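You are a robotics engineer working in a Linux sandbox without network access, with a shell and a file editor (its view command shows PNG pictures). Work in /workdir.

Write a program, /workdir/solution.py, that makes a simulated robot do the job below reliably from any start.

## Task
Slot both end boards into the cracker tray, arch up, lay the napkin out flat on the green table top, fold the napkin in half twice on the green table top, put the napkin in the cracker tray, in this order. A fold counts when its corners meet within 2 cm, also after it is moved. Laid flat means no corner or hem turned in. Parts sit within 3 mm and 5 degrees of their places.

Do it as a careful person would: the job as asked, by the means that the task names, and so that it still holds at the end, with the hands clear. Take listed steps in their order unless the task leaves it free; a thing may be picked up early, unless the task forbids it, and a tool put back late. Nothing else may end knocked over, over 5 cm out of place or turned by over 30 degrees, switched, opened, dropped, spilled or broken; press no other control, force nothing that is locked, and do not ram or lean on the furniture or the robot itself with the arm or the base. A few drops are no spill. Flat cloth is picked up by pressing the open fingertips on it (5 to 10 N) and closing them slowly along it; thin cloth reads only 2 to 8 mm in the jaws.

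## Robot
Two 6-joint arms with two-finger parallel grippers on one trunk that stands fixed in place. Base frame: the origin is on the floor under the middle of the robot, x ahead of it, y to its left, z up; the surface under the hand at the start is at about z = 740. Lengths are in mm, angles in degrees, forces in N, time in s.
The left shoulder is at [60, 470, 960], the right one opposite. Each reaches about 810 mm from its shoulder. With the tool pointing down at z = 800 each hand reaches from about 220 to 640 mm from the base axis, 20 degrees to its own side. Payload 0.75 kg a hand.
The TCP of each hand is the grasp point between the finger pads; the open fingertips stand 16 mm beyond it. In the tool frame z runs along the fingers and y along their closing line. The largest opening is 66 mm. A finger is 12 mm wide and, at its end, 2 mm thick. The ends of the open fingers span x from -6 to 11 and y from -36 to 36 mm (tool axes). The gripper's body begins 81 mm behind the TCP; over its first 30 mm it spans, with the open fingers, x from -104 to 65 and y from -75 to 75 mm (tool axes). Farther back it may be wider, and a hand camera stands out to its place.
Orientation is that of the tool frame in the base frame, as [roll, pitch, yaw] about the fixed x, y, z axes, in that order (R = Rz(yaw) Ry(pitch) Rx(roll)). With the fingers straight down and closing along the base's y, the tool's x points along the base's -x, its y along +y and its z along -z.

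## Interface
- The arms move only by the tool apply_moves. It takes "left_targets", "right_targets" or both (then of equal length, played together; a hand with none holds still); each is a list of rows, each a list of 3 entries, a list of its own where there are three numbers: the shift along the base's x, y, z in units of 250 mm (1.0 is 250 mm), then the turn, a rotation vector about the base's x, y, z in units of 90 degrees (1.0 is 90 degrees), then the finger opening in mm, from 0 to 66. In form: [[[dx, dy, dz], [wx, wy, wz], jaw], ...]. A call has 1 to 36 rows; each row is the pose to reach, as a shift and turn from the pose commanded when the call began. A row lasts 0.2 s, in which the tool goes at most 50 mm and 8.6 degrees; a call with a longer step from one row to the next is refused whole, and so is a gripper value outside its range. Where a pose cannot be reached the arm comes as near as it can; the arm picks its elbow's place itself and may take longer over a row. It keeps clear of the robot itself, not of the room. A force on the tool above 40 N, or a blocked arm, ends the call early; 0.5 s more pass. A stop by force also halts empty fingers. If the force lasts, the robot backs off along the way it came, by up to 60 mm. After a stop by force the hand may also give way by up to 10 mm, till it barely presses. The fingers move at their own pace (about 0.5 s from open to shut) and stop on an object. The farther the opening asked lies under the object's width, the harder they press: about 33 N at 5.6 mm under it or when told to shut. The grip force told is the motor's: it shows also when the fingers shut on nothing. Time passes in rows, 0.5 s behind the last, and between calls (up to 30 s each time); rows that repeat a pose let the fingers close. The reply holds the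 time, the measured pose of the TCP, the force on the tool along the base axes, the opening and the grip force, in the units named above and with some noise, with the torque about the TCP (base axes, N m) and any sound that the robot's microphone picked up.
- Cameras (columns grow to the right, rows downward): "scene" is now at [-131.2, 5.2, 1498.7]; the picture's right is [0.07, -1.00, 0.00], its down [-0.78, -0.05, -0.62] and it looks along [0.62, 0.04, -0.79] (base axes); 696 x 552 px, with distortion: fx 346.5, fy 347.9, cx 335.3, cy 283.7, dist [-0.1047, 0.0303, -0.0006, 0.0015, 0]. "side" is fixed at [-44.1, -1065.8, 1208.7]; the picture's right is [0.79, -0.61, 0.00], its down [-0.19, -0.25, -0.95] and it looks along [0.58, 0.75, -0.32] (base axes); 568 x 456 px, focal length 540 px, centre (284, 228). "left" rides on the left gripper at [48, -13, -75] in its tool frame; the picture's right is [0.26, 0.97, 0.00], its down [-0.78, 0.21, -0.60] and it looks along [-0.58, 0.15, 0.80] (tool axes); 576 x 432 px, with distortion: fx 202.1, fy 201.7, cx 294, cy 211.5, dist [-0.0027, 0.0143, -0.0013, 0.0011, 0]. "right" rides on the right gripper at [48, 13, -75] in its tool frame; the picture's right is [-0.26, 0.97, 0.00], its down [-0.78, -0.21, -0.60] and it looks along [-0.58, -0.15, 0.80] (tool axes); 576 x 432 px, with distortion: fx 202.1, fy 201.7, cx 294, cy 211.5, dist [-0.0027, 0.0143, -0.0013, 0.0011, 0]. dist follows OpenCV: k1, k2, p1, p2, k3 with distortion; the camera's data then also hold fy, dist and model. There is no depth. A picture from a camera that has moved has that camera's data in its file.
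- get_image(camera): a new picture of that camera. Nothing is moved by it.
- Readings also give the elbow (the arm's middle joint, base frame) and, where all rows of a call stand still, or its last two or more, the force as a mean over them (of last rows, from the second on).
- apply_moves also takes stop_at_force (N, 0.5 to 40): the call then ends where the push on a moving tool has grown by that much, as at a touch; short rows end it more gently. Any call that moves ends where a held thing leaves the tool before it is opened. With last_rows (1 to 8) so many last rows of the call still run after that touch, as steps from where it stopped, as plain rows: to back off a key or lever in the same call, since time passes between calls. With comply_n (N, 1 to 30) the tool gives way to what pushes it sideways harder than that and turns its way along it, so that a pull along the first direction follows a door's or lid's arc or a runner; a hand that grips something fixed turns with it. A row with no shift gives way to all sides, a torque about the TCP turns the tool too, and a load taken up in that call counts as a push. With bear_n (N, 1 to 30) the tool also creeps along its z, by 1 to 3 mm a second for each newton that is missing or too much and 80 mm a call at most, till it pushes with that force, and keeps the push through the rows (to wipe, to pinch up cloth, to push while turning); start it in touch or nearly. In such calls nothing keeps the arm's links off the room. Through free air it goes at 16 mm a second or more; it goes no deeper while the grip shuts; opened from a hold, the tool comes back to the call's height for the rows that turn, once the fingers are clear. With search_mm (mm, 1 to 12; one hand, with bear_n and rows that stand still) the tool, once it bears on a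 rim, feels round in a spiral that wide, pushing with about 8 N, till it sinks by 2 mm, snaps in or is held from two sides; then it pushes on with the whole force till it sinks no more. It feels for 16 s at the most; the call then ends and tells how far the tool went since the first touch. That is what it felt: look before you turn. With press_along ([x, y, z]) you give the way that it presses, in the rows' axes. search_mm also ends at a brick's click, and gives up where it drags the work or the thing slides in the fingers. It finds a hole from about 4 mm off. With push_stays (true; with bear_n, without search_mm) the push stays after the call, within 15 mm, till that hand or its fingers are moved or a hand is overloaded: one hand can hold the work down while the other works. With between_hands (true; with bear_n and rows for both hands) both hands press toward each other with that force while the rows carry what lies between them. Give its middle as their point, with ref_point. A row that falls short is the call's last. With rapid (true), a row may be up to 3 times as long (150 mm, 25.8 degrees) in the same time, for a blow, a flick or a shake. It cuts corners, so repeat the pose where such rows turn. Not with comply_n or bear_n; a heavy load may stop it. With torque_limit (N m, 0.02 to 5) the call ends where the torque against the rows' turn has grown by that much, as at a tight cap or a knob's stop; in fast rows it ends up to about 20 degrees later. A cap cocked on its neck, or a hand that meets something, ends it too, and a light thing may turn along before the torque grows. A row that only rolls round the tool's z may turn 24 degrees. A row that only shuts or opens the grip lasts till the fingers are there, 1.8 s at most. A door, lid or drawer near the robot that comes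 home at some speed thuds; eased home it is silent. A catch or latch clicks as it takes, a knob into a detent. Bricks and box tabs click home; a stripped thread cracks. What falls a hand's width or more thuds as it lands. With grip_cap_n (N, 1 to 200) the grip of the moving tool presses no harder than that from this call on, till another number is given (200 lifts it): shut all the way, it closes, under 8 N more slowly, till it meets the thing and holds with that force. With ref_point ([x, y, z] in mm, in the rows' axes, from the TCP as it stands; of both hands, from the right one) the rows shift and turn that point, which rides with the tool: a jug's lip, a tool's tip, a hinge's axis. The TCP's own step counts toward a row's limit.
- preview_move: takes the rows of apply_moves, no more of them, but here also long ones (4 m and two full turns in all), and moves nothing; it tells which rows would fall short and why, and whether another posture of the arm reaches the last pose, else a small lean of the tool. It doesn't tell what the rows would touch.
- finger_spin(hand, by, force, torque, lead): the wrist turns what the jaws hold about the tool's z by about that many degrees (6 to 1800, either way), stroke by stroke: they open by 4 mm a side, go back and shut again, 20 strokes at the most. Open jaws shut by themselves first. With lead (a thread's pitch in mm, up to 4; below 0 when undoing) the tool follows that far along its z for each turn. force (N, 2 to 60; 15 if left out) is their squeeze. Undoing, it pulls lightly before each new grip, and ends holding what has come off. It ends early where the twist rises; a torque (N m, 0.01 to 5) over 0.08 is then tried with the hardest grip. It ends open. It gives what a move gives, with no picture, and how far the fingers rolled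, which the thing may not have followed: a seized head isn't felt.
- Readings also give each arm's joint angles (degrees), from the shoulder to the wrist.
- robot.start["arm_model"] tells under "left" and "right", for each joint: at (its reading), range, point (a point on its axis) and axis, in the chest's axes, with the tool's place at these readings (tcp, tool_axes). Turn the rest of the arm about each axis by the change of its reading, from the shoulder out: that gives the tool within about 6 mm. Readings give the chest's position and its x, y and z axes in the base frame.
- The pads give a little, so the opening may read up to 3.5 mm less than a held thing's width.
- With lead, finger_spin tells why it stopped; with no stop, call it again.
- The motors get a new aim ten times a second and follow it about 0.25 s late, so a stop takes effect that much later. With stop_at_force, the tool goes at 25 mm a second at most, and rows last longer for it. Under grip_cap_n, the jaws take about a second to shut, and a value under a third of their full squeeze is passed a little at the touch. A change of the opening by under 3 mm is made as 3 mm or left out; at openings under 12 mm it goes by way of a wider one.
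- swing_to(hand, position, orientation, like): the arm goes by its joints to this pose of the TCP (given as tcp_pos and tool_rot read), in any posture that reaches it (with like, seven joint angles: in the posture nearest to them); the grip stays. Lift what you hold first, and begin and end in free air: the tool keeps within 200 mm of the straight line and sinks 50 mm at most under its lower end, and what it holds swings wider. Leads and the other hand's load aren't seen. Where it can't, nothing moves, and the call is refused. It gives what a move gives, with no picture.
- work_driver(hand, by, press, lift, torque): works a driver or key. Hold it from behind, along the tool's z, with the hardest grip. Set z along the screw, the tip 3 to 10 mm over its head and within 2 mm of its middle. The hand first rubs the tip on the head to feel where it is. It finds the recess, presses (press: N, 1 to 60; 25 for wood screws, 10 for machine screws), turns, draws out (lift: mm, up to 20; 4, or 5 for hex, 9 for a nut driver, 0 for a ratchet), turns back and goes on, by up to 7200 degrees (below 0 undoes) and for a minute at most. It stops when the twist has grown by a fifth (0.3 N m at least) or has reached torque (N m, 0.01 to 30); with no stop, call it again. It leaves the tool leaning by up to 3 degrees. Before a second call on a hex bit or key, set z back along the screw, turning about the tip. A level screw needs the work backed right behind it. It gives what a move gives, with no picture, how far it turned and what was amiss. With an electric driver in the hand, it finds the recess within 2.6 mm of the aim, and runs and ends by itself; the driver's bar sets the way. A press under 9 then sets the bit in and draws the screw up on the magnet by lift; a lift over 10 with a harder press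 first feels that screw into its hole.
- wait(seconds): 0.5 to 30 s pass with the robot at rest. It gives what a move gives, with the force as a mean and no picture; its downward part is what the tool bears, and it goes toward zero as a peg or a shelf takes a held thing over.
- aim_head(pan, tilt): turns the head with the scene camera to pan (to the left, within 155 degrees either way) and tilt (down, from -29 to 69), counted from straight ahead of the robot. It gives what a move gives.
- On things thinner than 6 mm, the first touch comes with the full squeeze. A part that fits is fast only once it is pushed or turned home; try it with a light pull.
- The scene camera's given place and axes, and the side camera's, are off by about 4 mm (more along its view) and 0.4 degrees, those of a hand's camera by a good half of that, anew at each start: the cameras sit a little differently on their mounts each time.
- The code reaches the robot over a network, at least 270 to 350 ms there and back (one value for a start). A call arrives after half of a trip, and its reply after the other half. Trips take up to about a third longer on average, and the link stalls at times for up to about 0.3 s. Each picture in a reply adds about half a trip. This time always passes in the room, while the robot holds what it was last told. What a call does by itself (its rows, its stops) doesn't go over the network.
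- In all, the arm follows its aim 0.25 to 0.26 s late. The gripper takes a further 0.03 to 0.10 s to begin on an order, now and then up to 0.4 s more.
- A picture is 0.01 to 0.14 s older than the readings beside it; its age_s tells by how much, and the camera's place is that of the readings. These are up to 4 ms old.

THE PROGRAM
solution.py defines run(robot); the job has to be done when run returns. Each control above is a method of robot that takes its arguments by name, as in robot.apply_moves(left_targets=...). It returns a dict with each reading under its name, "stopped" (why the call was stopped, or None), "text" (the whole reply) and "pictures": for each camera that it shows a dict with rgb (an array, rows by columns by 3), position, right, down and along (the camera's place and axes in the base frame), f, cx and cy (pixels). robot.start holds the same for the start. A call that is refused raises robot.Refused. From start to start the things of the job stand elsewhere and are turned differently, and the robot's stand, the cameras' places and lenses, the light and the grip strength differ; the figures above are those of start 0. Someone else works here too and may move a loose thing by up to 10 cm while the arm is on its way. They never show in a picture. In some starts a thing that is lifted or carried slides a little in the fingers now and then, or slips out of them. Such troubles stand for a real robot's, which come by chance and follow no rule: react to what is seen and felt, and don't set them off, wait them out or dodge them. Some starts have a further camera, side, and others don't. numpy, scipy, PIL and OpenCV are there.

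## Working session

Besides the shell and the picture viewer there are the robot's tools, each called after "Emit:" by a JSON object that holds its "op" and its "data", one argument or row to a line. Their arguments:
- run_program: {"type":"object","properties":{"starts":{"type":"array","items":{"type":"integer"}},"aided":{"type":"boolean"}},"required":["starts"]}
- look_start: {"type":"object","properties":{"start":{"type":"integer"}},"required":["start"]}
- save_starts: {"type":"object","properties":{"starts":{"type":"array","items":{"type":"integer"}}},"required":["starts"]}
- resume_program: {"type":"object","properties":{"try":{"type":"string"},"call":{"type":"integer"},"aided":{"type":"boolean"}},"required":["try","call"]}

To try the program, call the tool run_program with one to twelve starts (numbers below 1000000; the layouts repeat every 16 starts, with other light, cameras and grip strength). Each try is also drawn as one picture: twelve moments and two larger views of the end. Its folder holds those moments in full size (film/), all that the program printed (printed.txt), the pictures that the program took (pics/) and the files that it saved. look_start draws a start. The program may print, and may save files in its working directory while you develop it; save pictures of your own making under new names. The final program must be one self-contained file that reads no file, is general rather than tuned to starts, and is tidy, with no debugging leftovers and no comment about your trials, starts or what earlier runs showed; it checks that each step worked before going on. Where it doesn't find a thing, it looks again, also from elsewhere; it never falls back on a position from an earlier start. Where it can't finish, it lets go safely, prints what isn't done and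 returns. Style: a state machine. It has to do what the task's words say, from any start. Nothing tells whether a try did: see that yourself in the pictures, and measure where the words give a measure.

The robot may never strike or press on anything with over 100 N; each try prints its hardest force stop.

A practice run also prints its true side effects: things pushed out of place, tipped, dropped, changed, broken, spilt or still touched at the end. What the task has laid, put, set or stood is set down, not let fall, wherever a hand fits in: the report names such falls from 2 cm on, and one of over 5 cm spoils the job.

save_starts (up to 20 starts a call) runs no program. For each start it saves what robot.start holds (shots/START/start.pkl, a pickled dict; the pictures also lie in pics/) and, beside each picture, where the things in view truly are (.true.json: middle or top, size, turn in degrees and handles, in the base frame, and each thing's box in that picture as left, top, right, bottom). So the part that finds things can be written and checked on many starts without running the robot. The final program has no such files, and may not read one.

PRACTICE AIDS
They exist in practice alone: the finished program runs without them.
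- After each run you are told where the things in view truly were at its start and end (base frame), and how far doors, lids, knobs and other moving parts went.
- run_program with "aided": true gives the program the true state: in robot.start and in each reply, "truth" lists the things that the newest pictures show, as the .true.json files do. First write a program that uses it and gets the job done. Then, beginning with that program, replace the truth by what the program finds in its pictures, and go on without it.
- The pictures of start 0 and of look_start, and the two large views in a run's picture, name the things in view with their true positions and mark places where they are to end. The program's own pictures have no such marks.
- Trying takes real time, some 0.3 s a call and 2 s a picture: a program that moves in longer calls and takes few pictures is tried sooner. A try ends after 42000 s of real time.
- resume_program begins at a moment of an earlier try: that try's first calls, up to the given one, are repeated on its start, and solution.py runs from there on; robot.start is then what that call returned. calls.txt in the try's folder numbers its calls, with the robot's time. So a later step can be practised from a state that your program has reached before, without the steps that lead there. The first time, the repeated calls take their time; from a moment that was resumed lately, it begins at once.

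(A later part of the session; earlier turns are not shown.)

```bash
cd /workdir; cat src/a_geom.py src/c_robot.py
```

```text
"""Assembles the cracker tray, lays the napkin flat, folds it twice and puts it in the tray."""
import itertools
import math

import cv2
import numpy as np
from scipy import ndimage, optimize, spatial
from scipy.spatial.transform import Rotation

# ---------------------------------------------------------------- geometry (mm, degrees)

TABLE_Z = 740.0
UP = np.array([0.0, 0.0, 1.0])


def unit(v):
    v = np.asarray(v, float)
    return v / max(np.linalg.norm(v), 1e-9)


def heading(angle):
    """Level unit vector at this angle from the base's x."""
    return np.array([math.cos(math.radians(angle)), math.sin(math.radians(angle)), 0.0])


def bearing(v):
    return math.degrees(math.atan2(v[1], v[0]))


def wrap(angle, period=360.0):
    return (angle + period / 2) % period - period / 2


def turn(vector):
    """Rotation matrix of a rotation vector."""
    return cv2.Rodrigues(np.radians(np.asarray(vector, float)))[0]


def turn_vector(matrix):
    return Rotation.from_matrix(matrix).as_rotvec(degrees=True)


def rot_x(angle):
    c, s = math.cos(math.radians(angle)), math.sin(math.radians(angle))
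    return np.array([[1, 0, 0], [0, c, -s], [0, s, c]])


def rot_y(angle):
    c, s = math.cos(math.radians(angle)), math.sin(math.radians(angle))
    return np.array([[c, 0, s], [0, 1, 0], [-s, 0, c]])


def rot_z(angle):
    c, s = math.cos(math.radians(angle)), math.sin(math.radians(angle))
    return np.array([[c, -s, 0], [s, c, 0], [0, 0, 1]])


def pose(position=(0, 0, 0), rotation=None):
    out = np.eye(4)
    out[:3, 3] = position
    if rotation is not None:
        out[:3, :3] = rotation
    return out


def inverse(T):
    return pose(-T[:3, :3].T @ T[:3, 3], T[:3, :3].T)


def apply(T, points):
    return np.asarray(points, float) @ T[:3, :3].T + T[:3, 3]


def shifted(T, shift):
    return pose(T[:3, 3] + shift, T[:3, :3])


def blend(A, B, part):
    """The pose this part of the way from A to B."""
    swing = turn_vector(B[:3, :3] @ A[:3, :3].T)
    return pose(A[:3, 3] + part * (B[:3, 3] - A[:3, 3]), turn(part * swing) @ A[:3, :3])


def apart(A, B):
    """Distance and angle between two poses."""
    return np.linalg.norm(A[:3, 3] - B[:3, 3]), np.linalg.norm(turn_vector(A[:3, :3] @ B[:3, :3].T))


def yaw_of(T):
    return bearing(T[:3, 0])


# ---------------------------------------------------------------- arm kinematics

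SHOULDER = {"left": np.array([60.0, 470.0, 960.0]), "right": np.array([60.0, -470.0, 960.0])}
UPPER_ARM = np.array([60.0, 0.0, 300.0])
FOREARM, WRIST_TO_TCP, TIP = 300.0, 199.7, 16.0
JOINT_LOW = np.array([-175.0, -104.0, 14.0, -175.0, -105.0, -175.0])
JOINT_HIGH = np.array([175.0, 70.0, 178.0, 175.0, 126.0, 175.0])


def forward(hand, q):
    upper = rot_z(q[0]) @ rot_y(q[1])
    fore = upper @ rot_y(q[2])
    tool = fore @ rot_z(q[3]) @ rot_y(q[4]) @ rot_z(q[5])
    return pose(SHOULDER[hand] + upper @ UPPER_ARM + FOREARM * fore[:, 2] + WRIST_TO_TCP * tool[:, 2], tool)


def joints_for(hand, T):
    """Joint angles (elbow up, wrist unflipped) for a tool pose, or None beyond the arm's length."""
    wrist = T[:3, 3] - WRIST_TO_TCP * T[:3, 2] - SHOULDER[hand]
    upper, crank = np.linalg.norm(UPPER_ARM), math.degrees(math.atan2(UPPER_ARM[0], UPPER_ARM[2]))
    cosine = (wrist @ wrist - upper ** 2 - FOREARM ** 2) / (2 * upper * FOREARM)
    if abs(cosine) > 1:
        return None
    bend = math.acos(cosine)
    rise = math.atan2(math.hypot(wrist[0], wrist[1]), wrist[2]) - math.atan2(
        FOREARM * math.sin(bend), upper + FOREARM * cosine)
    q = [bearing(wrist), math.degrees(rise) - crank, math.degrees(bend) + crank]
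    M = (rot_z(q[0]) @ rot_y(q[1] + q[2])).T @ T[:3, :3]
    return np.array(q + [bearing(M[:, 2]), math.degrees(math.acos(np.clip(M[2, 2], -1, 1))),
                         bearing([-M[2, 0], M[2, 1]])])


# ---------------------------------------------------------------- the robot

class Setback(Exception):
    """A step did not work out; the state machine looks again and decides what to do."""


JOINT_AXES = (2, 1, 1, 2, 1, 2)
JOINT_GIVE = np.array([0.046, 0.016, 0.021, 0.0, 0.0, 0.0])
PAD_X = 4.2
CAMERA_AT = np.array([48.0, 0.0, -75.0])
BLADE = np.vstack([box([-1.0, 9.4], [0.0, 0.8], [TIP]),
                   [[-17.2, 4.4, -30], [22.5, 4.4, -30], [-13.0, 20.0, -30], [17.4, 23.5, -30]]])
FINGER_COVER = [np.vstack([box([-1, 10], [0, 2], [TIP]), box([-25], [6, 12], [-54]),
                           box([22], [4, 24], [-32]), box([24], [4, 30], [-62])]),
                np.vstack([box([-25, 22], [6, 58], [-70, -40]), box([31], [8, 44], [-70, -46])])]
HAND_COVER = [box([-35, 65], [-78, 78], [-125, -68]), box([-110, 40], [-35, 35], [-215, -100])]


def command_for(q, side):
    """What the soft joints must be told so as to stand at q, on this side (-1 to 1) of their dead bands."""
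    upper = rot_y(q[1])
    fore = upper @ rot_y(q[2])
    levers = np.array([upper[0] @ UPPER_ARM, FOREARM * fore[0, 2],
                       WRIST_TO_TCP * (fore @ rot_z(q[3]) @ rot_y(q[4]))[0, 2]]) / FOREARM
    shoulder, elbow = levers @ [1.0, 0.7, 0.3], levers @ [0.0, 1.0, 0.45]
    return q - [0, shoulder, 0.68 * elbow, 0, 0, 0] + side * [0.25, 0.18 + 0.43 * abs(shoulder), 0.5, 0.15, 0.22, 0.2]


def finger_parts(parts, gap):
    return [(part + [0, gap / 2, 0]) * [1, side, 1] for side in (1, -1) for part in parts]


def tool_pose(point, yaw, lean=0.0, toward=None):
    """The tool with its x toward the bearing yaw and its fingers leaning toward another (or the same) bearing."""
    toward = yaw if toward is None else toward
    return pose(point, turn(-heading(toward + 90) * lean) @ rot_z(yaw + 180) @ rot_y(180))


def tool_yaw(T):
    """The yaw that tool_pose was given for this pose."""
    axis = np.cross(T[:3, 2], -UP)
    return yaw_of(turn(unit(axis) * math.degrees(math.acos(np.clip(-T[2, 2], -1, 1)))) @ T[:3, :3])


def viewing_pose(target, eye, yaw, slant=0.0):
    """The tool with its camera at eye and the target this many degrees off the fingers' line, toward the tool's -x."""
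    start = tool_pose((0, 0, 0), yaw, -slant, yaw + 180)[:3, :3]
    have, want = start @ rot_y(-slant)[:, 2], unit(np.asarray(target) - eye)
    rotation = turn(unit(np.cross(have, want)) * math.degrees(math.acos(np.clip(have @ want, -1, 1)))) @ start
    return pose(eye - rotation @ CAMERA_AT, rotation)


def camera_pose(picture):
    u, _, v = np.linalg.svd(np.column_stack([picture["right"], picture["down"], picture["along"]]))
    return pose(picture["position"], u @ v)


class Arm:
    """One arm: its readings, and what is known about the errors in them."""

    def __init__(self, name, reply):
        self.name, self.jaw = name, 66.0
        self.offsets, self.mount = np.zeros(6), np.eye(4)
        self.side, self.floor, self.pressing = np.zeros(6), 0.0, False
        self.read(reply)

    def read(self, reply):
        rotation = Rotation.from_euler("xyz", reply[self.name + "_tool_rot"], degrees=True).as_matrix()
        self.reading = pose(reply[self.name + "_tcp_pos"], rotation)
        self.gap, self.force = reply[self.name + "_finger_gap"], np.array(reply[self.name + "_force"], float)
        told = np.delete(reply[self.name + "_joint angles"], 2) * ([-1, 1, 1, -1, 1, -1] if self.name == "left" else 1)
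        exact = joints_for(self.name, self.reading)
        self.q = exact if exact is not None and np.abs(exact - told).max() < 1.5 else told

    @property
    def pose(self):
        return forward(self.name, self.q + self.offsets)

    @property
    def tip(self):
        return apply(self.pose, [PAD_X, 0, TIP])

    def joints(self, T):
        q = joints_for(self.name, T)
        if q is None:
            raise Setback(f"a pose is out of the {self.name} arm's reach")
        return q - self.offsets

    def commanded(self):
        """The pose that the arm has been told, which lies inside the table while it bears on that."""
        if not self.pressing:
            return forward(self.name, command_for(self.q, self.side))
        levers = np.array([forward(self.name, self.q + step)[:3, 3] - self.reading[:3, 3] for step in np.eye(6)])
        return forward(self.name, command_for(self.q, np.zeros(6)) - JOINT_GIVE * (levers @ self.force))

    def lead(self, rows):
        """The poses to command for rows of (joint angles, opening), each joint led through its dead band."""
        last, commands = self.q, []
        for q, jaw in rows:
            push = np.clip(np.abs(q - last) / 0.08 - 0.5, 0, 1)
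            self.side, last = self.side + push * (np.sign(q - last) - self.side), np.where(push > 0, q, last)
            commands.append((forward(self.name, command_for(q, self.side)), jaw))
        return commands

    def slack(self, T):
        """Degrees left to the nearest joint's end or the wrist's straight posture; below 0 out of reach."""
        q = joints_for(self.name, T)
        if q is None:
            return -90.0
        q = q - self.offsets
        return min(np.min(q - JOINT_LOW), np.min(JOINT_HIGH - q), q[4] - 8.0)

    def nearest(self, T):
        """This pose, leaning outward as much as it takes to bring it within reach."""
        axis = -heading(bearing(T[:3, 3] - SHOULDER[self.name]) + 90)
        leaning = (pose(T[:3, 3], turn(axis * lean) @ T[:3, :3]) for lean in (0, 4, 8, -8, 14, -14, 22, 32))
        return next((P for P in leaning if self.slack(P) > 1), T)

    def route(self, A, B):
        """Poses from A to B that turn about the vertical, the way that the wrist allows."""
        a, b = self.joints(A), self.joints(B)
        likely = (b - a) @ [1, 0, 0, -0.5, 0, -1]
        swing, poses = likely + wrap(tool_yaw(B) - tool_yaw(A) - likely), [A]
        for part in (0.2, 0.4, 0.6, 0.8):
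            T = blend(A @ pose(rotation=A[:3, :3].T @ rot_z(part * swing) @ A[:3, :3]),
                      B @ pose(rotation=B[:3, :3].T @ rot_z((part - 1) * swing) @ B[:3, :3]), part)
            inward, plain = heading(bearing(SHOULDER[self.name] - T[:3, 3])), a + part * (b - a)
            nearer = (shifted(T, inward * step) for step in (0, 15, 30, 60, 90))
            poses.append(next((P for P in nearer if self.slack(P) > 1 and np.abs(self.joints(P) - plain).max() < 60),
                              forward(self.name, plain + self.offsets)))
        return poses + [B]

    def covers(self):
        """Convex hulls round the arm's links, in the base frame."""
        q = self.q + self.offsets
        upper = pose(SHOULDER[self.name], rot_z(q[0]) @ rot_y(q[1]))
        fore = upper @ pose(UPPER_ARM, rot_y(q[2]))
        return ([apply(upper, box([-35, 35], [-55, 55], [-60, 330])),
                 apply(fore, box([-35, 35], [-50, 50], [-90, 130])), apply(fore, box([-38, 38], [-35, 35], [130, 330]))]
                + [apply(self.pose, part) for part in HAND_COVER + finger_parts(FINGER_COVER, self.gap)])


class Rig:
    """Moves the arms to true poses and takes pictures with calibrated cameras."""

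    def __init__(self, robot):
        self.robot = robot
        self.left, self.right = Arm("left", robot.start), Arm("right", robot.start)
        self.head_error, self.head_doubt = np.eye(4), (5.0, 0.4)

    def call(self, control, **arguments):
        try:
            reply = getattr(self.robot, control)(**arguments)
        except self.robot.Refused as refusal:
            raise Setback(f"{control} was refused: {refusal}") from None
        if "left_tcp_pos" in reply:
            self.left.read(reply)
            self.right.read(reply)
        return reply

    def look(self, arm=None, shift=1.0, twist=0.4):
        """A picture from an arm's camera, or from the scene camera."""
        name = "scene" if arm is None else arm.name
        picture = self.call("get_image", camera=name)["pictures"][name]
        if arm is None:
            shot = Shot(picture, Frame(camera_pose(picture) @ self.head_error, Play(*self.head_doubt)))
        else:
            hand = Frame(arm.pose, Play(shift, twist))
            shot = Shot(picture, Frame(inverse(arm.reading) @ camera_pose(picture) @ arm.mount, parent=hand))
            shot.hand = hand
            for part in finger_parts(FINGER_COVER, arm.gap):
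                shot.hide(apply(arm.pose, part), 3)
        for other in (self.left, self.right):
            for part in other.covers() if other is not arm else ():
                shot.hide(part, 2)
        shot.trim_hidden()
        return shot

    def play(self, tracks, **options):
        """Runs rows (joint angles, opening) per arm, with long steps parted and in as many calls as it takes."""
        pressing, commands = "bear_n" in options, {}
        for arm in tracks:
            arm.pressing &= not pressing
            commands[arm], arm.pressing = [(arm.commanded(), arm.jaw)], pressing
        for rows in zip(*[arm.lead(rows) for arm, rows in tracks.items()]):
            count = math.ceil(max(np.max(np.divide(apart(done[-1][0], T), [48.0, 8.3]), initial=0.1)
                                  for done, (T, _) in zip(commands.values(), rows)))
            for done, (T, jaw) in zip(commands.values(), rows):
                done += [(blend(done[-1][0], T, (k + 1) / count), jaw) for k in range(count)]
        for first in range(0, max(map(len, commands.values())) - 1, 36):
            parts = {arm: rows[first:first + 37] for arm, rows in commands.items()}
            reply = self.call("apply_moves", **options, **{arm.name + "_targets": [
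                [((T[:3, 3] - start[:3, 3]) / 250).tolist(), (turn_vector(T[:3, :3] @ start[:3, :3].T) / 90).tolist(), float(jaw)]
                for T, jaw in rows] for arm, ((start, _), *rows) in parts.items()})
            for arm, rows in parts.items():
                arm.jaw = rows[-1][1]
            if reply["stopped"] or any(apart(arm.reading, rows[-1][0])[0] > 70 for arm, rows in parts.items()):
                break
        return reply

    def move(self, paths, jaw=None, speed=170.0, hold=0, by_joints=False, **options):
        """Moves arms together along paths of true poses, at this many mm a second at most."""
        paths = {arm: [arm.pose] + (path if isinstance(path, list) else [path]) for arm, path in paths.items()}
        tracks = {arm: [] for arm in paths}
        for leg in range(1, len(next(iter(paths.values())))):
            curves = {arm: self.curve(arm, *path[leg - 1:leg + 1], by_joints) for arm, path in paths.items()}
            count = max(self.row_count(arm, curve, speed) for arm, curve in curves.items())
            for arm, curve in curves.items():
                opening = arm.jaw if jaw is None else jaw.get(arm, arm.jaw) if isinstance(jaw, dict) else jaw
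                tracks[arm] += [(curve((k + 1) / count), opening) for k in range(count)]
        return self.play({arm: rows + rows[-1:] * hold for arm, rows in tracks.items()}, **options)

    @staticmethod
    def curve(arm, A, B, by_joints):
        if by_joints:
            a, b = arm.joints(A), arm.joints(B)
            return lambda part: a + part * (b - a)
        return lambda part: arm.joints(blend(A, B, part))

    @staticmethod
    def row_count(arm, curve, speed):
        poses = [forward(arm.name, curve(part)) for part in np.linspace(0, 1, 7)]
        length, angle = 6 * np.max([apart(a, b) for a, b in zip(poses, poses[1:])], axis=0)
        return max(math.ceil(length / min(speed * 0.2, 36.0)), math.ceil(angle / 6.2), 1)

    def settle(self, goals, within=1.5, tries=2):
        """Corrects the arms until they stand this close to their goals."""
        for _ in range(tries):
            off = {arm: T for arm, T in goals.items() if np.dot(apart(arm.pose, T), [1.0, 1.5]) > within}
            if off:
                self.move(off, speed=80)

    def travel(self, goals, jaw=None, height=900.0):
        """Takes arms to poses by way of a safe height."""
        paths = {}
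        for arm, goal in goals.items():
            paths[arm] = arm.route(*(self.raised(arm, T, height) for T in (arm.pose, goal))) + [goal]
        reply = self.move(paths, jaw, by_joints=True)
        for arm, goal in goals.items():
            if reply["stopped"] or apart(arm.pose, goal)[0] > 30:
                raise Setback(f"the {arm.name} arm did not arrive")

    @staticmethod
    def raised(arm, T, height):
        for part in (1.0, 0.75, 0.5, 0.25):
            higher = shifted(T, UP * part * max(height - T[2, 3], 0))
            if arm.slack(higher) > 0:
                return higher
        return T

    def grip(self, arms, jaw, **options):
        """Opens or shuts the fingers where the hands stand."""
        return self.play({arm: [(arm.q, jaw)] * 2 for arm in arms}, **options)
```

```bash
cd /workdir; cat src/e_reach.py src/h_plans.py
```

```text
# ---------------------------------------------------------------- the table at one look, and where the hands can go

PLATFORM_X, PLATFORM_TOP, NEAREST_TOUCH, LOW_THINGS = 176.0, 828.0, 230.0, 68.0
DOWN = [0.0, 0.0, -1.0]
PINCH_GAP, STROKE_GAP = 46.0, 12.0


def tip_pose(point, yaw, lean=0.0, toward=None):
    """Like tool_pose, for the point between the fingertips."""
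    return tool_pose(point, yaw, lean, toward) @ pose([-PAD_X, 0, -TIP])


def touch_pose(point, yaw, lean, toward, gap):
    """Like tool_pose, for the lowest part of the fingertips."""
    T = tool_pose((0, 0, 0), yaw, lean, toward)
    return shifted(T, point - touch_of(T, gap))


def touch_of(T, gap=0.0):
    ends = apply(T, box([-1.0, 9.4], [-gap / 2, gap / 2], [TIP]))
    return ends[ends[:, 2] < ends[:, 2].min() + 0.3].mean(axis=0)


def tip_of(T):
    return apply(T, [PAD_X, 0, TIP])


def tilt_of(T):
    """By how many degrees the fingertip on the tool's +y side stands higher than the other."""
    return math.degrees(math.asin(T[2, 1]))


def about_tips(T, swing):
    """The pose turned about its fingertips by a rotation vector."""
    return pose(tip_of(T) + turn(swing) @ (T[:3, 3] - tip_of(T)), turn(swing) @ T[:3, :3])


def tipped(T, angle):
    """The pose with its tilt grown by this angle."""
    return about_tips(T, unit(np.cross(T[:3, 1], UP)) * angle)


def hand_points(gap):
    """Points on the outside of the hand behind the fingertips, in the tool's axes."""
    half, carriers = gap / 2, min(gap / 2 + 56, 75)
    return np.vstack([box([-8, 16], [-half - 11, half + 11], [-5]), box([-17, 23], [-half - 24, half + 24], [-30]),
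                      box([-25, 31], [-carriers, 0, carriers], [-48]), box([70], [-25, 0, 25], [-72, -110]),
                      box([-35, 15, 62], [-76, -38, 0, 38, 76], [-78, -110]),
                      box([-106, -70], [-35, 0, 35], [-92, -130, -170, -215])])


def depth_in(mask):
    """For each cell, how many cells it lies inside the mask; below 0 outside."""
    return ndimage.distance_transform_edt(mask) - ndimage.distance_transform_edt(~mask)


def cloth_mask(shot, chart, z, allowed):
    """The chart's cells that the gingham covers: its yellow checks and what is not green round them."""
    pixels = chart.pixels(shot, z)
    red, yellow, light = (shot.sample(image, pixels) for image in (shot.red, shot.yellow, shot.light))
    other = (red > 0.095) & (red < 0.42) & (light * np.exp(red) > 0.8) & shot.clear(pixels) & allowed
    checks = other & (yellow > 0.3)
    pale = other & (red < 0.24) & (light > 0.7)
    near = 18 / chart.cell
    other = grown(grown(other, 2), -2)
    parts = patches(grown(checks & grown(pale, near), 1.9 * near) & grown(other, -2))
    if not parts:
        return None
    core = max(parts, key=lambda part: np.sum(part & checks))
    if np.sum(core & checks) * chart.cell ** 2 < 250:
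        return None
    return ndimage.binary_fill_holes(grown(core, 3) & other)


class Table:
    """The table top in a picture of the scene camera: the napkin, the free space and the height of all else."""

    def __init__(self, shot, tray):
        self.chart = chart = Chart((60, 960), (-760, 760), 2.0)
        green, top = table_region(shot, chart)
        pixels = chart.pixels(shot, TABLE_Z)
        light, self.yellow = shot.sample(shot.light, pixels), shot.sample(shot.yellow, pixels)
        self.red = shot.sample(shot.rgb[..., 0], pixels) / shot.table_rgb[0]
        lit = (green & (light > 0.8)).sum(axis=1)
        self.near = chart.x[np.argmax(lit > 0.45 * np.maximum(green.sum(axis=1), 200)), 0]
        top &= chart.x >= self.near
        rim = apply(tray, box([-127, 127], [-130, 130], [0, 45]))
        beside = ~chart.polygon(np.vstack([rim, shot.on_level(shot.pixels(rim))]))
        self.cloth = cloth_mask(shot, chart, TABLE_Z + 1, grown(top, 12) & beside)
        free = green | ~shot.clear(pixels) | (False if self.cloth is None else grown(self.cloth, 4))
        free = grown(grown(free, 4), -4) & beside & top
        front = (chart.x < self.near + 8) & (chart.y < chart.y[top].max() - 10)
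        self.berth = chart.cell * depth_in(free | front & beside)
        depth = chart.cell * ndimage.distance_transform_edt(~(free | front))
        paper = grown(grown(~free & (self.yellow < -0.09) & (light > 0.85), -3), 24)
        height = np.where(paper | ~top, np.minimum(3.3 * depth, 280), np.minimum(8 * depth, LOW_THINGS))
        height[~beside] = LOW_THINGS
        height[chart.polygon(apply(tray, box([-112, 112], [-107, 107], [0])))] = TRAY_FLOOR
        height[chart.x < PLATFORM_X] = PLATFORM_TOP - TABLE_Z
        self.height = TABLE_Z + ndimage.maximum_filter(height, 7)

    def at(self, image, points):
        cells = np.clip(self.chart.cells(points).round().astype(int), 0, np.array(image.shape) - 1)
        return image[cells[..., 0], cells[..., 1]]

    def admits(self, T, gap):
        """Whether a hand at this pose keeps clear of the table and of what stands on it."""
        points = apply(T, hand_points(gap))
        return np.all(points[:, 2] > self.at(self.height, points) + 4)

    def crowding(self, points, margin, front):
        """By how many mm each set of points comes too near to other things, and reaches over this front line."""
        return (np.maximum(margin - self.at(self.berth, points).min(axis=-1), 0),
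                np.maximum(front - points[..., 0].min(axis=-1), 0))

    def bears(self, arm, T, gap):
        """The arm's slack for setting the fingertips down in this pose; below 0 if it cannot."""
        if tip_of(T)[0] < max(NEAREST_TOUCH, self.near + 4):
            return -1.0
        slack = min(arm.slack(T), arm.slack(shifted(T, UP * 45))) - 3
        return slack if slack < 0 or self.admits(T, gap) else -1.0

    def stances(self, arm, point, along, gap=PINCH_GAP):
        """(cost, pose) for both open fingertips on the table about a point, closing along a bearing."""
        found = []
        for yaw, lean in itertools.product((along + 90, along - 90), range(-45, 46, 5)):
            T = touch_pose(np.array([point[0], point[1], TABLE_Z]), yaw, lean, yaw, gap)
            slack = self.bears(arm, T, gap)
            if slack > 0:
                found.append(((lean / 25) ** 2 + effort(arm, T, slack), T))
        return found

    def holds(self, arm, point, yaw, aim, last, twist):
        """(cost, pose) for the shut fingertips at a point in the air, best pointing along aim, coming from the last pose."""
        found, outward = [], bearing(np.asarray(point) - SHOULDER[arm.name])
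        roll, low, upright = arm.joints(last)[5], point[2] < TABLE_Z + 25, aim[2] < -0.99
        leans = [(0, 0, 0)] + [(0, lean, outward + side) for lean in range(8, 81, 8)
                               for side in (0, -35, 35, -70, 70, -120, 120, 180) if abs(side) < 60 or lean < 40]
        if upright:
            leans += [(off, lean, yaw + off + side) for lean in range(6, 49, 6) for side in (0, 180)
                      for off in ({0, -twist, twist, -twist / 2, twist / 2} if low else (0,))]
        else:
            leans += [(0, lean, bearing(aim) + side) for lean in range(10, 51, 8) for side in (0, -20, 20)]
        for off, lean, toward in leans:
            T = tip_pose(point, yaw + off, lean, toward)
            slack = arm.slack(T)
            if slack > 4 and abs(arm.joints(T)[5] - roll) < 120 and self.admits(T, PINCH_GAP if low and upright else 12):
                found.append((math.degrees(math.acos(min(T[:3, 2] @ aim, 1))) / 30 + abs(off) / 40 + apart(T, last)[1] / 60
                              + max(14 - slack, 0) / 4 + 2 * (low and upright and askew(T)), T))
        return found

    def carry(self, start, stations, twist=0.0):
        """Paths of poses from the start poses through stations (per arm: fingertip point, yaw and aim), or None."""
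        paths, last = {arm: [] for arm in start}, start
        for station in stations:
            found = best_together({arm: self.holds(arm, *station[arm], last[arm], twist) for arm in start}, 12)
            if found is None or any(arm.slack(blend(last[arm], T, part)) < 1
                                    for arm, T in found[1].items() for part in (0.25, 0.5, 0.75)):
                return None
            last = found[1]
            for arm, T in last.items():
                paths[arm].append(T)
        return paths

    def strokes(self, arm, start, end):
        """(cost, first pose) for fingertips that slide over the table from one point to another."""
        found = []
        outward = bearing(max(start - SHOULDER[arm.name], end - SHOULDER[arm.name], key=np.linalg.norm))
        for off, lean, side in itertools.product((0, -40, 40, -80, 80), range(0, 55, 9), (0, -45, 45, 180)):
            first = touch_pose(start, outward + 180 + off, lean, outward + side, STROKE_GAP)
            slack = self.bears(arm, shifted(first, end - start), STROKE_GAP) if lean or not side else -1.0
            for part in (0, 0.5):
                slack = slack if slack < 0 else min(slack, self.bears(arm, shifted(first, part * (end - start)), STROKE_GAP))
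            if slack > 0:
                found.append(((lean / 25) ** 2 + (off / 90) ** 2 + max(11 - slack, 0) / 6, first))
        return found


def effort(arm, T, slack):
    """A cost for a pose near the end of the arm's reach or of its wrist's roll."""
    return max(11 - slack, 0) / 6 + (max(abs(arm.joints(T)[5]) - 100, 0) / 50) ** 2


def askew(T):
    return abs(tilt_of(T)) > 0.6


def hands_apart(poses, gap):
    if len(poses) < 2:
        return True
    wrists = [apply(T, box([0], [0], [-115, -145, -175, -WRIST_TO_TCP])) for T in poses]
    bodies = [apply(T, hand_points(gap)) for T in poses]
    return math.dist(wrists[0][-1], wrists[1][-1]) > 185 and all(spatial.distance.cdist(a, b).min() > least for a, b, least in (
        (*bodies, 34), (wrists[0], bodies[1], 63), (wrists[1], bodies[0], 63)))


def best_together(options, gap):
    """The cheapest (cost, pose per arm) of each arm's options with which the hands keep apart, or None."""
    lists = [sorted(found, key=lambda option: option[0])[:24] for found in options.values()]
    for choice in sorted(itertools.product(*lists), key=lambda choice: sum(option[0] for option in choice)):
        if hands_apart([option[1] for option in choice], gap):
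            return sum(option[0] for option in choice), {arm: option[1] for arm, option in zip(options, choice)}
    return None


# ---------------------------------------------------------------- plans for the napkin

CORNER_INSET, HEM_INSET, CREASE_INSET, STACK_INSET = 15.0, 13.0, 16.0, 21.0
LIP, LIP_INSET, UPPER_GAIN = 9.0, 3.5, 3.0
WHOLE_HANG, HALF_HANG, STACK_HANG, WHOLE_SPAN = 290.0, 155.0, 180.0, 298.0
DRAW_GAP, HEM_DRAW, HEM_LEAD = 36.0, 40.0, 35.0


class Lay:
    """A way to lay down cloth that hangs from the hands: they come down while they draw it along the table."""

    def __init__(self, end, line, way, run):
        self.end, self.line, self.way, self.run = np.array([end[0], end[1], TABLE_Z]), line, way, run
        self.across, self.travel = heading(line), heading(line + 90 * way)

    def rectangle(self, width, length):
        """Points round the patch of table that reaches back from the hands' last place."""
        u, v = np.meshgrid(np.linspace(-length, 0, 13), np.linspace(-width / 2, width / 2, 13))
        rim = (np.abs(v) == width / 2) | (u == 0) | (u == -length)
        return self.end + u[rim, None] * self.travel + v[rim, None] * self.across

    def descent(self, length, low):
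        """Marks (way still to go, height) for the point between the hands, from hanging free to this low one."""
        first, second = np.array([[self.run, length + 12], [self.run - 45, length - 18]])
        return [first, second, (second + low) / 2, low]

    def fold_course(self):
        return self.places(self.descent(HALF_HANG, (max(self.run - 1.3 * HALF_HANG - 30, 12), 15)) + [(0, 6)])

    def hem_course(self, length=WHOLE_HANG, lead=HEM_LEAD, draw=HEM_DRAW):
        """For cloth held near its leading end: the hands set it down short of its place and then draw it on."""
        return self.places(self.descent(length, (lead + draw - 4, 20)) + [(lead + draw, 3), (lead, 3)])

    def places(self, marks):
        return [self.end - back * self.travel + UP * height for back, height in marks]


class Pair:
    """Two hands that hold cloth between them, and how each is turned to the line from right to left."""

    def __init__(self, poses, ease=2.0, flat=()):
        self.poses, self.ease, self.flat = poses, ease, flat
        left, right = (tip_of(T) for _, T in sorted(poses.items(), key=lambda item: item[0].name))
        self.middle, self.line, self.span = (left + right) / 2, bearing(left - right), np.linalg.norm((left - right)[:2])

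    def station(self, middle, line=None):
        swing = 0.0 if line is None else wrap(line - self.line)
        half = heading(self.line + swing) * (self.span - self.ease) / 2
        return {arm: (middle + (half if arm.name == "left" else -half) + UP * arm.floor, tool_yaw(T) + swing,
                      rot_z(swing) @ T[:3, 2] if arm in self.flat else DOWN) for arm, T in self.poses.items()}

    def outward(self, arm):
        return heading(self.line) * (1 if arm.name == "left" else -1)


def strain(lay, span, height, lead=0.0):
    """A cost that grows as the hands get toward the end of their reach in a lay."""
    cost = 0.0
    for middle, easy in ((lay.end - lead * lay.travel, 640), (lay.end - lay.run * lay.travel, 770 - 0.15 * height)):
        for name, sign in (("left", 0.5), ("right", -0.5)):
            cost += (max(math.dist((middle + sign * span * lay.across)[:2], SHOULDER[name][:2]) - easy, 0) / 35) ** 2
    return cost


def pinch_strain(name, point, ridge, gain=110):
    """A rough cost of an arm's reach for a pinch whose ridge runs in this direction, along which leaning gains so many mm."""
    x, y = (point - SHOULDER[name])[:2]
    along, across = abs(x * ridge[0] + y * ridge[1]), x * ridge[1] - y * ridge[0]
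    return (max(math.hypot(max(along - gain, 0), across) - 550, 0) / 12) ** 2


def lays(table, width, length, lines, ways, runs, overhang):
    """(cost, lay) of the lays that leave cloth of this size on the free table; overhang is the mm that cost 1."""
    ends = np.stack(np.meshgrid(np.arange(230, 700, 10.0), np.arange(-130, 300, 12.0), [0.0]), axis=-1).reshape(-1, 1, 3)
    front = max(table.near, NEAREST_TOUCH - 12)
    for line, way in itertools.product(lines, ways):
        shape = Lay((0, 0), line, way, 0)
        near, over = table.crowding(ends + shape.rectangle(width, length), 12, front + 8)
        costs = near / 6 + over / overhang + table.crowding(ends + shape.rectangle(width, 1), 0, front + 20)[1]
        swept = [table.crowding(ends + shape.rectangle(width, run), 4, PLATFORM_X + 22) for run in runs]
        swept = np.array([(near + over) / 10 + (max(runs) - run) / 35 for (near, over), run in zip(swept, runs)])
< truncated lines 289-291 >
...Lay(ends[k, 0], line, way, runs[swept[:, k].argmin()])


def lay_paths(table, pair, lay, course, lift=True, twist=0.0):
    """Paths that take held cloth to the start of a lay's course and along it, or None."""
    top = np.array([pair.middle[0], pair.middle[1], course[0][2]])
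    stations = [pair.station(pair.middle + UP * 30), pair.station(top)] if lift else []
    stations.append(pair.station((top + course[0]) / 2 + UP * 15, pair.line + wrap(lay.line - pair.line) / 2))
    return table.carry(pair.poses, stations + [pair.station(place, lay.line) for place in course], twist)


def best_lay(table, pair, ranked, course_of, outlook=lambda lay: 0.0, lift=True, twist=0.0):
    """The best (cost, lay, paths) of the first few (cost, lay) that are unlike each other; outlook adds a cost."""
    plans, tried = [], []
    for cost, lay in sorted(ranked, key=lambda item: item[0]):
        if len(tried) >= 30 or plans and (len(tried) >= 8 or min(plan[0] for plan in plans) < cost + 0.6):
            break
        if any(np.linalg.norm(lay.end - other.end) + 100 * np.linalg.norm(lay.travel - other.travel) < 22 for other in tried):
            continue
        tried.append(lay)
        ahead = outlook(lay)
        paths = ahead < np.inf and lay_paths(table, pair, lay, course_of(lay), lift, twist)
        if paths:
            plans.append((cost + ahead + 0.7 * sum(askew(path[-1]) for path in paths.values()), lay, paths))
    return min(plans, key=lambda plan: plan[0], default=None)


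def free_middle(table):
    """The middle of the place where the napkin has most room to lie open within both arms' reach."""
    def cost(item):
        return item[0] + (np.linalg.norm(item[1].end - [400 + SIDE / 2, 50, TABLE_Z]) / 50) ** 2

    lay = min(lays(table, SIDE + 20, SIDE, [90], [-1], [SIDE], 6), key=cost)[1]
    return lay.end - SIDE / 2 * lay.travel


def openings(table, home, way, span):
    """(cost, lay) of the lays that spread the whole napkin, toward the robot (way 1) or away from it."""
    return [(cost + (np.linalg.norm(lay.end - SIDE / 2 * lay.travel - home) / 45) ** 2
             + ((lay.line - 90) / 25) ** 2 + strain(lay, span, WHOLE_HANG, HEM_LEAD), lay)
            for cost, lay in lays(table, SIDE + 10, SIDE, (70, 80, 90, 100, 110), [way], (360, 385, 410), 8)]


def hem_first(table, paths, travel):
    """The paths of a hem course with the fingers pointing ahead while they come down, so that the hem lands ahead."""
    def pointing(arm, T):
        ahead = math.degrees(math.asin(T[:3, 2] @ travel))
        turned = (about_tips(T, np.cross(travel, UP) * max(lean - ahead, 0)) for lean in (26, 18, 10))
        return next((P for P in turned if arm.slack(P) > 3 and table.admits(P, 2)), T)

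    return {arm: path[:-3] + [pointing(arm, T) for T in path[-3:-1]] + path[-2:] for arm, path in paths.items()}


def plan_opening(table, pair, home, way):
    """(lay, paths) that lay hanging cloth out open, in this way if it can be."""
    for way in (way, -way):
        plan = best_lay(table, pair, openings(table, home, way, pair.span), Lay.hem_course, lift=False, twist=36)
        if plan:
            return plan[1], hem_first(table, plan[2], plan[1].travel)
    raise Setback("there is no room to lay the napkin out")


def plan_lift(table, pair, home):
    """Paths that lift held cloth off the table, with the hands side by side over its free middle; or None."""
    top = np.array([min(home[0], 420), min(home[1], 90), TABLE_Z + SIDE + 30])
    swing = wrap(90 - pair.line)
    return table.carry(pair.poses, [pair.station(pair.middle + UP * 30)] + [
        pair.station(pair.middle + (top - pair.middle) * [part ** 2, part ** 2, part], pair.line + swing * part ** 2)
        for part in (0.45, 0.75, 1.0)])


def edge_grasps(table, cloth, arms, a, b, margin):
    """(cost, poses) to pinch the cloth at both ends of a stretch of its outline, for either order of the hands."""
    ends, found = [], []
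    for tip, along in ((a, unit(b - a)), (b, unit(a - b))):
        spots = [(cloth.spot(tip, bearing(along) + 90 + skew, PINCH_GAP, margin), skew) for skew in (0, -15, 15, -30, 30, -50, 50)]
        ends.append((tip, along, [(spot, skew) for spot, skew in spots if spot is not None]))
    for order in (ends, ends[::-1]):
        if order[0][1][1] < 0.3:
            found.append(best_together({arm: [
                (0.5 * cost + (abs(skew) / 25) ** 1.5 + max(np.linalg.norm(spot - tip) - 44, 0) / 15, T) for spot, skew in spots
                for cost, T in table.stances(arm, spot, bearing(along) + 90 + skew)]
                for arm, (tip, along, spots) in zip(arms, order)}, PINCH_GAP))
    return [grasp for grasp in found if grasp and Pair(grasp[1]).span > 110]


def plan_hang(table, cloth, arms, home, leading, margin):
    """(poses, way to lay) for the best edge to lift the napkin by; or None."""
    lay_cost = {way: min(cost for cost, _ in openings(table, home, way, WHOLE_SPAN)) for way in (1, -1)}
    plans = []
    for cost, a, b in cloth.edges(leading)[:8]:
        if plans and cost > min(plan[0] for plan in plans) - 0.3:
            break
        for effort, poses in edge_grasps(table, cloth, arms, a, b, margin):
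            pair = Pair(poses)
            way = 1 if np.cross(b - a, UP) @ heading(pair.line + 90) > 0 else -1
            if plan_lift(table, pair, home):
                plans.append((cost + 0.4 * effort + 0.15 * (lay_cost[way] - min(lay_cost.values())), poses, way))
    return min(plans, key=lambda plan: plan[0])[1:] if plans else None


def plan_drag(table, cloth, arms, goal):
    """{arm: (first pose, shift)} for a stroke that slides the napkin toward a goal by its foremost part; or None."""
    shift, options = goal - cloth.middle, []
    inner = cloth.points[table.chart.value(cloth.depth, cloth.points) > 16]
    for arm, ahead in itertools.product(arms, (200, 50, 0) if len(inner) else ()):
        start = inner[np.linalg.norm(inner - cloth.middle - ahead * unit(shift), axis=1).argmin()]
        for part in (1.0, 0.8, 0.6):
            found = table.strokes(arm, start, start + part * shift)
            options += [(cost + 10 * (1 - part) + (200 - ahead) / 150, {arm: (T, part * shift)}) for cost, T in found]
            if found:
                break
    return min(options, key=lambda option: option[0])[1] if options else None


def hem_pull(table, cloth, arms, hem):
    """(cost, strokes) that pull a hem straight and out to where it belongs, or None."""
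    a, b, c, d = np.roll(cloth.corners, -hem, axis=0)
    peaks, along = np.roll(cloth.peaks, -hem, axis=0)[:2], unit(b - a + c - d)
    outward = np.cross(along, UP)
    starts = [cloth.spot(peak, 0, 0, 13) for peak in peaks]
    goals = (c + d) / 2 + SIDE * outward + np.outer([-1, 1], along) * (SIDE / 2 + 3)
    least = np.max((peaks - goals) @ outward)
    for extra in (28, 18, 8, -4, -20, -40):
        ends = goals + outward * max(extra, least)
        shifts, found = ends - peaks, []
        if table.at(table.berth, ends).min() < 4 or ends[:, 0].min() < table.near + 4:
            continue
        for order in ([0, 1], [1, 0]):
            if unit(starts[order[0]] - starts[order[1]])[1] > -0.3:
                choice = best_together({arm: table.strokes(arm, starts[k], starts[k] + shifts[k])
                                        for arm, k in zip(arms, order)}, STROKE_GAP)
                if choice:
                    found.append((choice[0] + (28 - extra) / 10, {arm: (choice[1][arm], shifts[k]) for arm, k in zip(arms, order)}))
        if found:
            return min(found, key=lambda option: option[0])
    return None


def plan_smoothing(table, cloth, arms, pulled):
    """(strokes, outward direction) for the hem that most needs pulling, given the directions pulled so far; or None."""
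    plans = []
    for hem in range(4):
        a, b, c, d = np.roll(cloth.peaks, -hem, axis=0)
        outward = unit(a + b - c - d)
        pull = hem_pull(table, cloth, arms, hem)
        if pull and max(np.linalg.norm(shift) for _, shift in pull[1].values()) > 10:
            drawn = sum(shift @ outward for _, shift in pull[1].values())
            gain = (1.5 * max(SIDE - math.dist(a, b), 0) + cloth.ragged[hem] + 0.4 * abs(cloth.skew)
                    + 0.5 * min(max(2 * SIDE - math.dist(a, d) - math.dist(b, c), 0), 0.6 * drawn))
            plans.append((pull[0] - gain * 0.35 ** sum(outward @ old > 0.7 for old in pulled), pull[1], outward))
    return min(plans, key=lambda plan: plan[0])[1:] if plans else None


def fold_grasp(table, arms, ends, insets, skews=(0, -12, 12, -24, 24)):
    """The best (cost, poses) to pinch a fold line this far inside its two ends, or None."""
    found = []
    for order in ([0, 1], [1, 0]):
        inward = unit(ends[order[1]] - ends[order[0]])
        if inward[1] < 0.3:
            found.append(best_together({arm: [(cost + (skew / 15) ** 2, T) for skew in skews for cost, T in table.stances(
                arm, ends[k] + sign * inward * (insets[k] + PINCH_GAP / 2 * math.sin(math.radians(abs(skew)))),
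                bearing(inward) + 90 + skew)] for arm, k, sign in zip(arms, order, (1, -1))}, PINCH_GAP))
    return min(filter(None, found), key=lambda grasp: grasp[0], default=None)


def doubled_grasp(table, arms, hems, crease):
    """The best (cost, poses) to lift two layers by a fold line: at the crease, and by the lower layer's lip; or None."""
    found, inward = [], unit(crease - hems)
    along = bearing(inward) + 90
    for at_hems, at_crease in (arms, arms[::-1]):
        if inward[1] * (1 if at_hems.name == "left" else -1) < 0.35:
            options = {at_hems: [(cost, T) for cost, T in table.stances(at_hems, hems + inward * LIP_INSET, along)
                                 if 0.05 < -T[:3, 2] @ inward < 0.38],
                       at_crease: table.stances(at_crease, crease - inward * CREASE_INSET, along)}
            found.append(best_together({arm: options[arm] for arm in arms}, PINCH_GAP))
    return min(filter(None, found), key=lambda grasp: grasp[0], default=None)


def stack_grasps(table, arm, corner, inward):
    """(cost, pose) to pinch the folded napkin at the corner where its four corners lie."""
    found, tip = [], corner + inward * math.sqrt(2) * STACK_INSET
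    for skew in (0, -22, 22, -45, 45):
        point = tip + heading(bearing(inward) + skew) * PINCH_GAP / 2
        found += [(cost + abs(skew) / 25, T) for cost, T in table.stances(arm, point, bearing(inward) + skew)]
    return sorted(found, key=lambda option: option[0])


def next_fold(table, arms, lay, roughly):
    """The cost of pinching the napkin for its second fold after this lay."""
    crease, hems, inward = lay.end + 12 * lay.travel, lay.end - HALF_HANG * lay.travel, lay.travel
    if roughly:
        return min(pinch_strain(far, hems, inward, 50) + pinch_strain(near, crease, inward) + 10 * max(inward[0] + 0.4, 0)
                   + (max(350 - crease[0], 0) / 15) ** 2
                   for far, near, side in (("left", "right", 1), ("right", "left", -1)) if inward[1] * side < 0.35)
    grasp = doubled_grasp(table, arms, hems, crease)
    return 0.4 * grasp[0] if grasp else np.inf


def next_carry(table, arm, lay, side, roughly):
    """The cost of pinching the napkin's four corners after this lay, with the first fold's hems to this side."""
    corner, inward = lay.end - HALF_HANG * lay.travel + side * lay.across * SIDE / 4, unit(lay.travel - side * lay.across)
    if roughly:
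        return pinch_strain(arm.name, corner + 50 * inward, np.cross(inward, UP)) / 4
    grasps = stack_grasps(table, arm, corner, inward)
    return 0.4 * grasps[0][0] if grasps else np.inf


def plan_fold(table, arms, corners, open_side):
    """(grasp poses, lay, paths) that halve the napkin; open_side is where the hems of a first fold lie, or None."""
    middles, second = (corners + np.roll(corners, -1, axis=0)) / 2, open_side is not None
    choices = sorted((middles[[0, 2]], middles[[1, 3]]), key=lambda ends: np.linalg.norm(ends[0] - ends[1]))
    if second:
        grasps = [doubled_grasp(table, arms, *sorted(choices[0], key=lambda end: -end @ open_side))]
    else:
        grasps = [fold_grasp(table, arms, ends, (HEM_INSET, HEM_INSET)) for ends in choices]
    for _, poses in sorted(filter(None, grasps), key=lambda grasp: grasp[0]):
        pair = Pair(poses, ease=0.0)

        def outlook(lay, roughly=False):
            if second:
                return next_carry(table, arms[1], lay, np.sign(open_side @ heading(pair.line)), roughly)
            return next_fold(table, arms, lay, roughly)

        lines = [line for line in pair.line + np.arange(-90, 91, 15) if -10 < wrap(line - 90) + 90 < 190]
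        goal = np.array([400, 20, TABLE_Z] if second else [430, 75, TABLE_Z])
        ranked = [(cost + (np.linalg.norm(lay.end - 70 * lay.travel - goal) / 70) ** 2 + strain(lay, pair.span, HALF_HANG)
                   + (wrap(lay.line - pair.line) / 50) ** 2 + outlook(lay, True), lay)
                  for cost, lay in lays(table, pair.span + 30, HALF_HANG + 8, lines, (1, -1), (200, 225, 250), 1)]
        plan = best_lay(table, pair, ranked, Lay.fold_course, outlook)
        if plan:
            return poses, plan[1], plan[2]
    raise Setback("there is no way to fold the napkin where it lies")


def plan_stowing(table, arm, corner, inward, tray):
    """(grasp pose, lay, paths) that carry the folded napkin by a corner and lay it along a diagonal of the tray."""
    plans, high = [], TABLE_Z + LOW_THINGS + STACK_HANG + 50
    for cost, T in stack_grasps(table, arm, corner, inward)[:12:3]:
        start = tip_of(T)
        for diagonal in yaw_of(tray) + np.array([45, 135, 225, 315]):
            lay = Lay(tray[:3, 3] + heading(diagonal) * (SIDE / 2 / math.sqrt(2) + 5), diagonal - 90, 1, SIDE / math.sqrt(2) + 24)
            course = [place + UP * TRAY_FLOOR for place in lay.hem_course(STACK_HANG, math.sqrt(2) * STACK_INSET + DRAW_GAP / 2, 22)]
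            over = np.array([course[0][0], course[0][1], high])
            top = np.array([start[0], start[1], high]) + inward * 60
            swing = wrap(diagonal + 180 - bearing(inward))
            for swing in (swing, swing - 360 * np.sign(swing))[:1 + (abs(swing) > 120)]:
                marks = [(start + UP * 30, 0), (top, 0)] + [(top + part * (over - top), part) for part in (0.33, 0.67, 1)]
                paths = table.carry({arm: T}, [{arm: (place + UP * arm.floor, tool_yaw(T) + part * swing, DOWN)}
                                               for place, part in marks + [(place, 1) for place in course]], 20)
                if paths:
                    last = paths[arm][-1]
                    plans.append((cost + abs(swing) / 120 + 8 * (1 + last[2, 2]) + 2 * askew(last), T, lay, paths))
    if not plans:
        raise Setback("there is no way to take the napkin to the tray")
    _, T, lay, paths = min(plans, key=lambda plan: plan[0])
    return T, lay, hem_first(table, paths, lay.travel)
```

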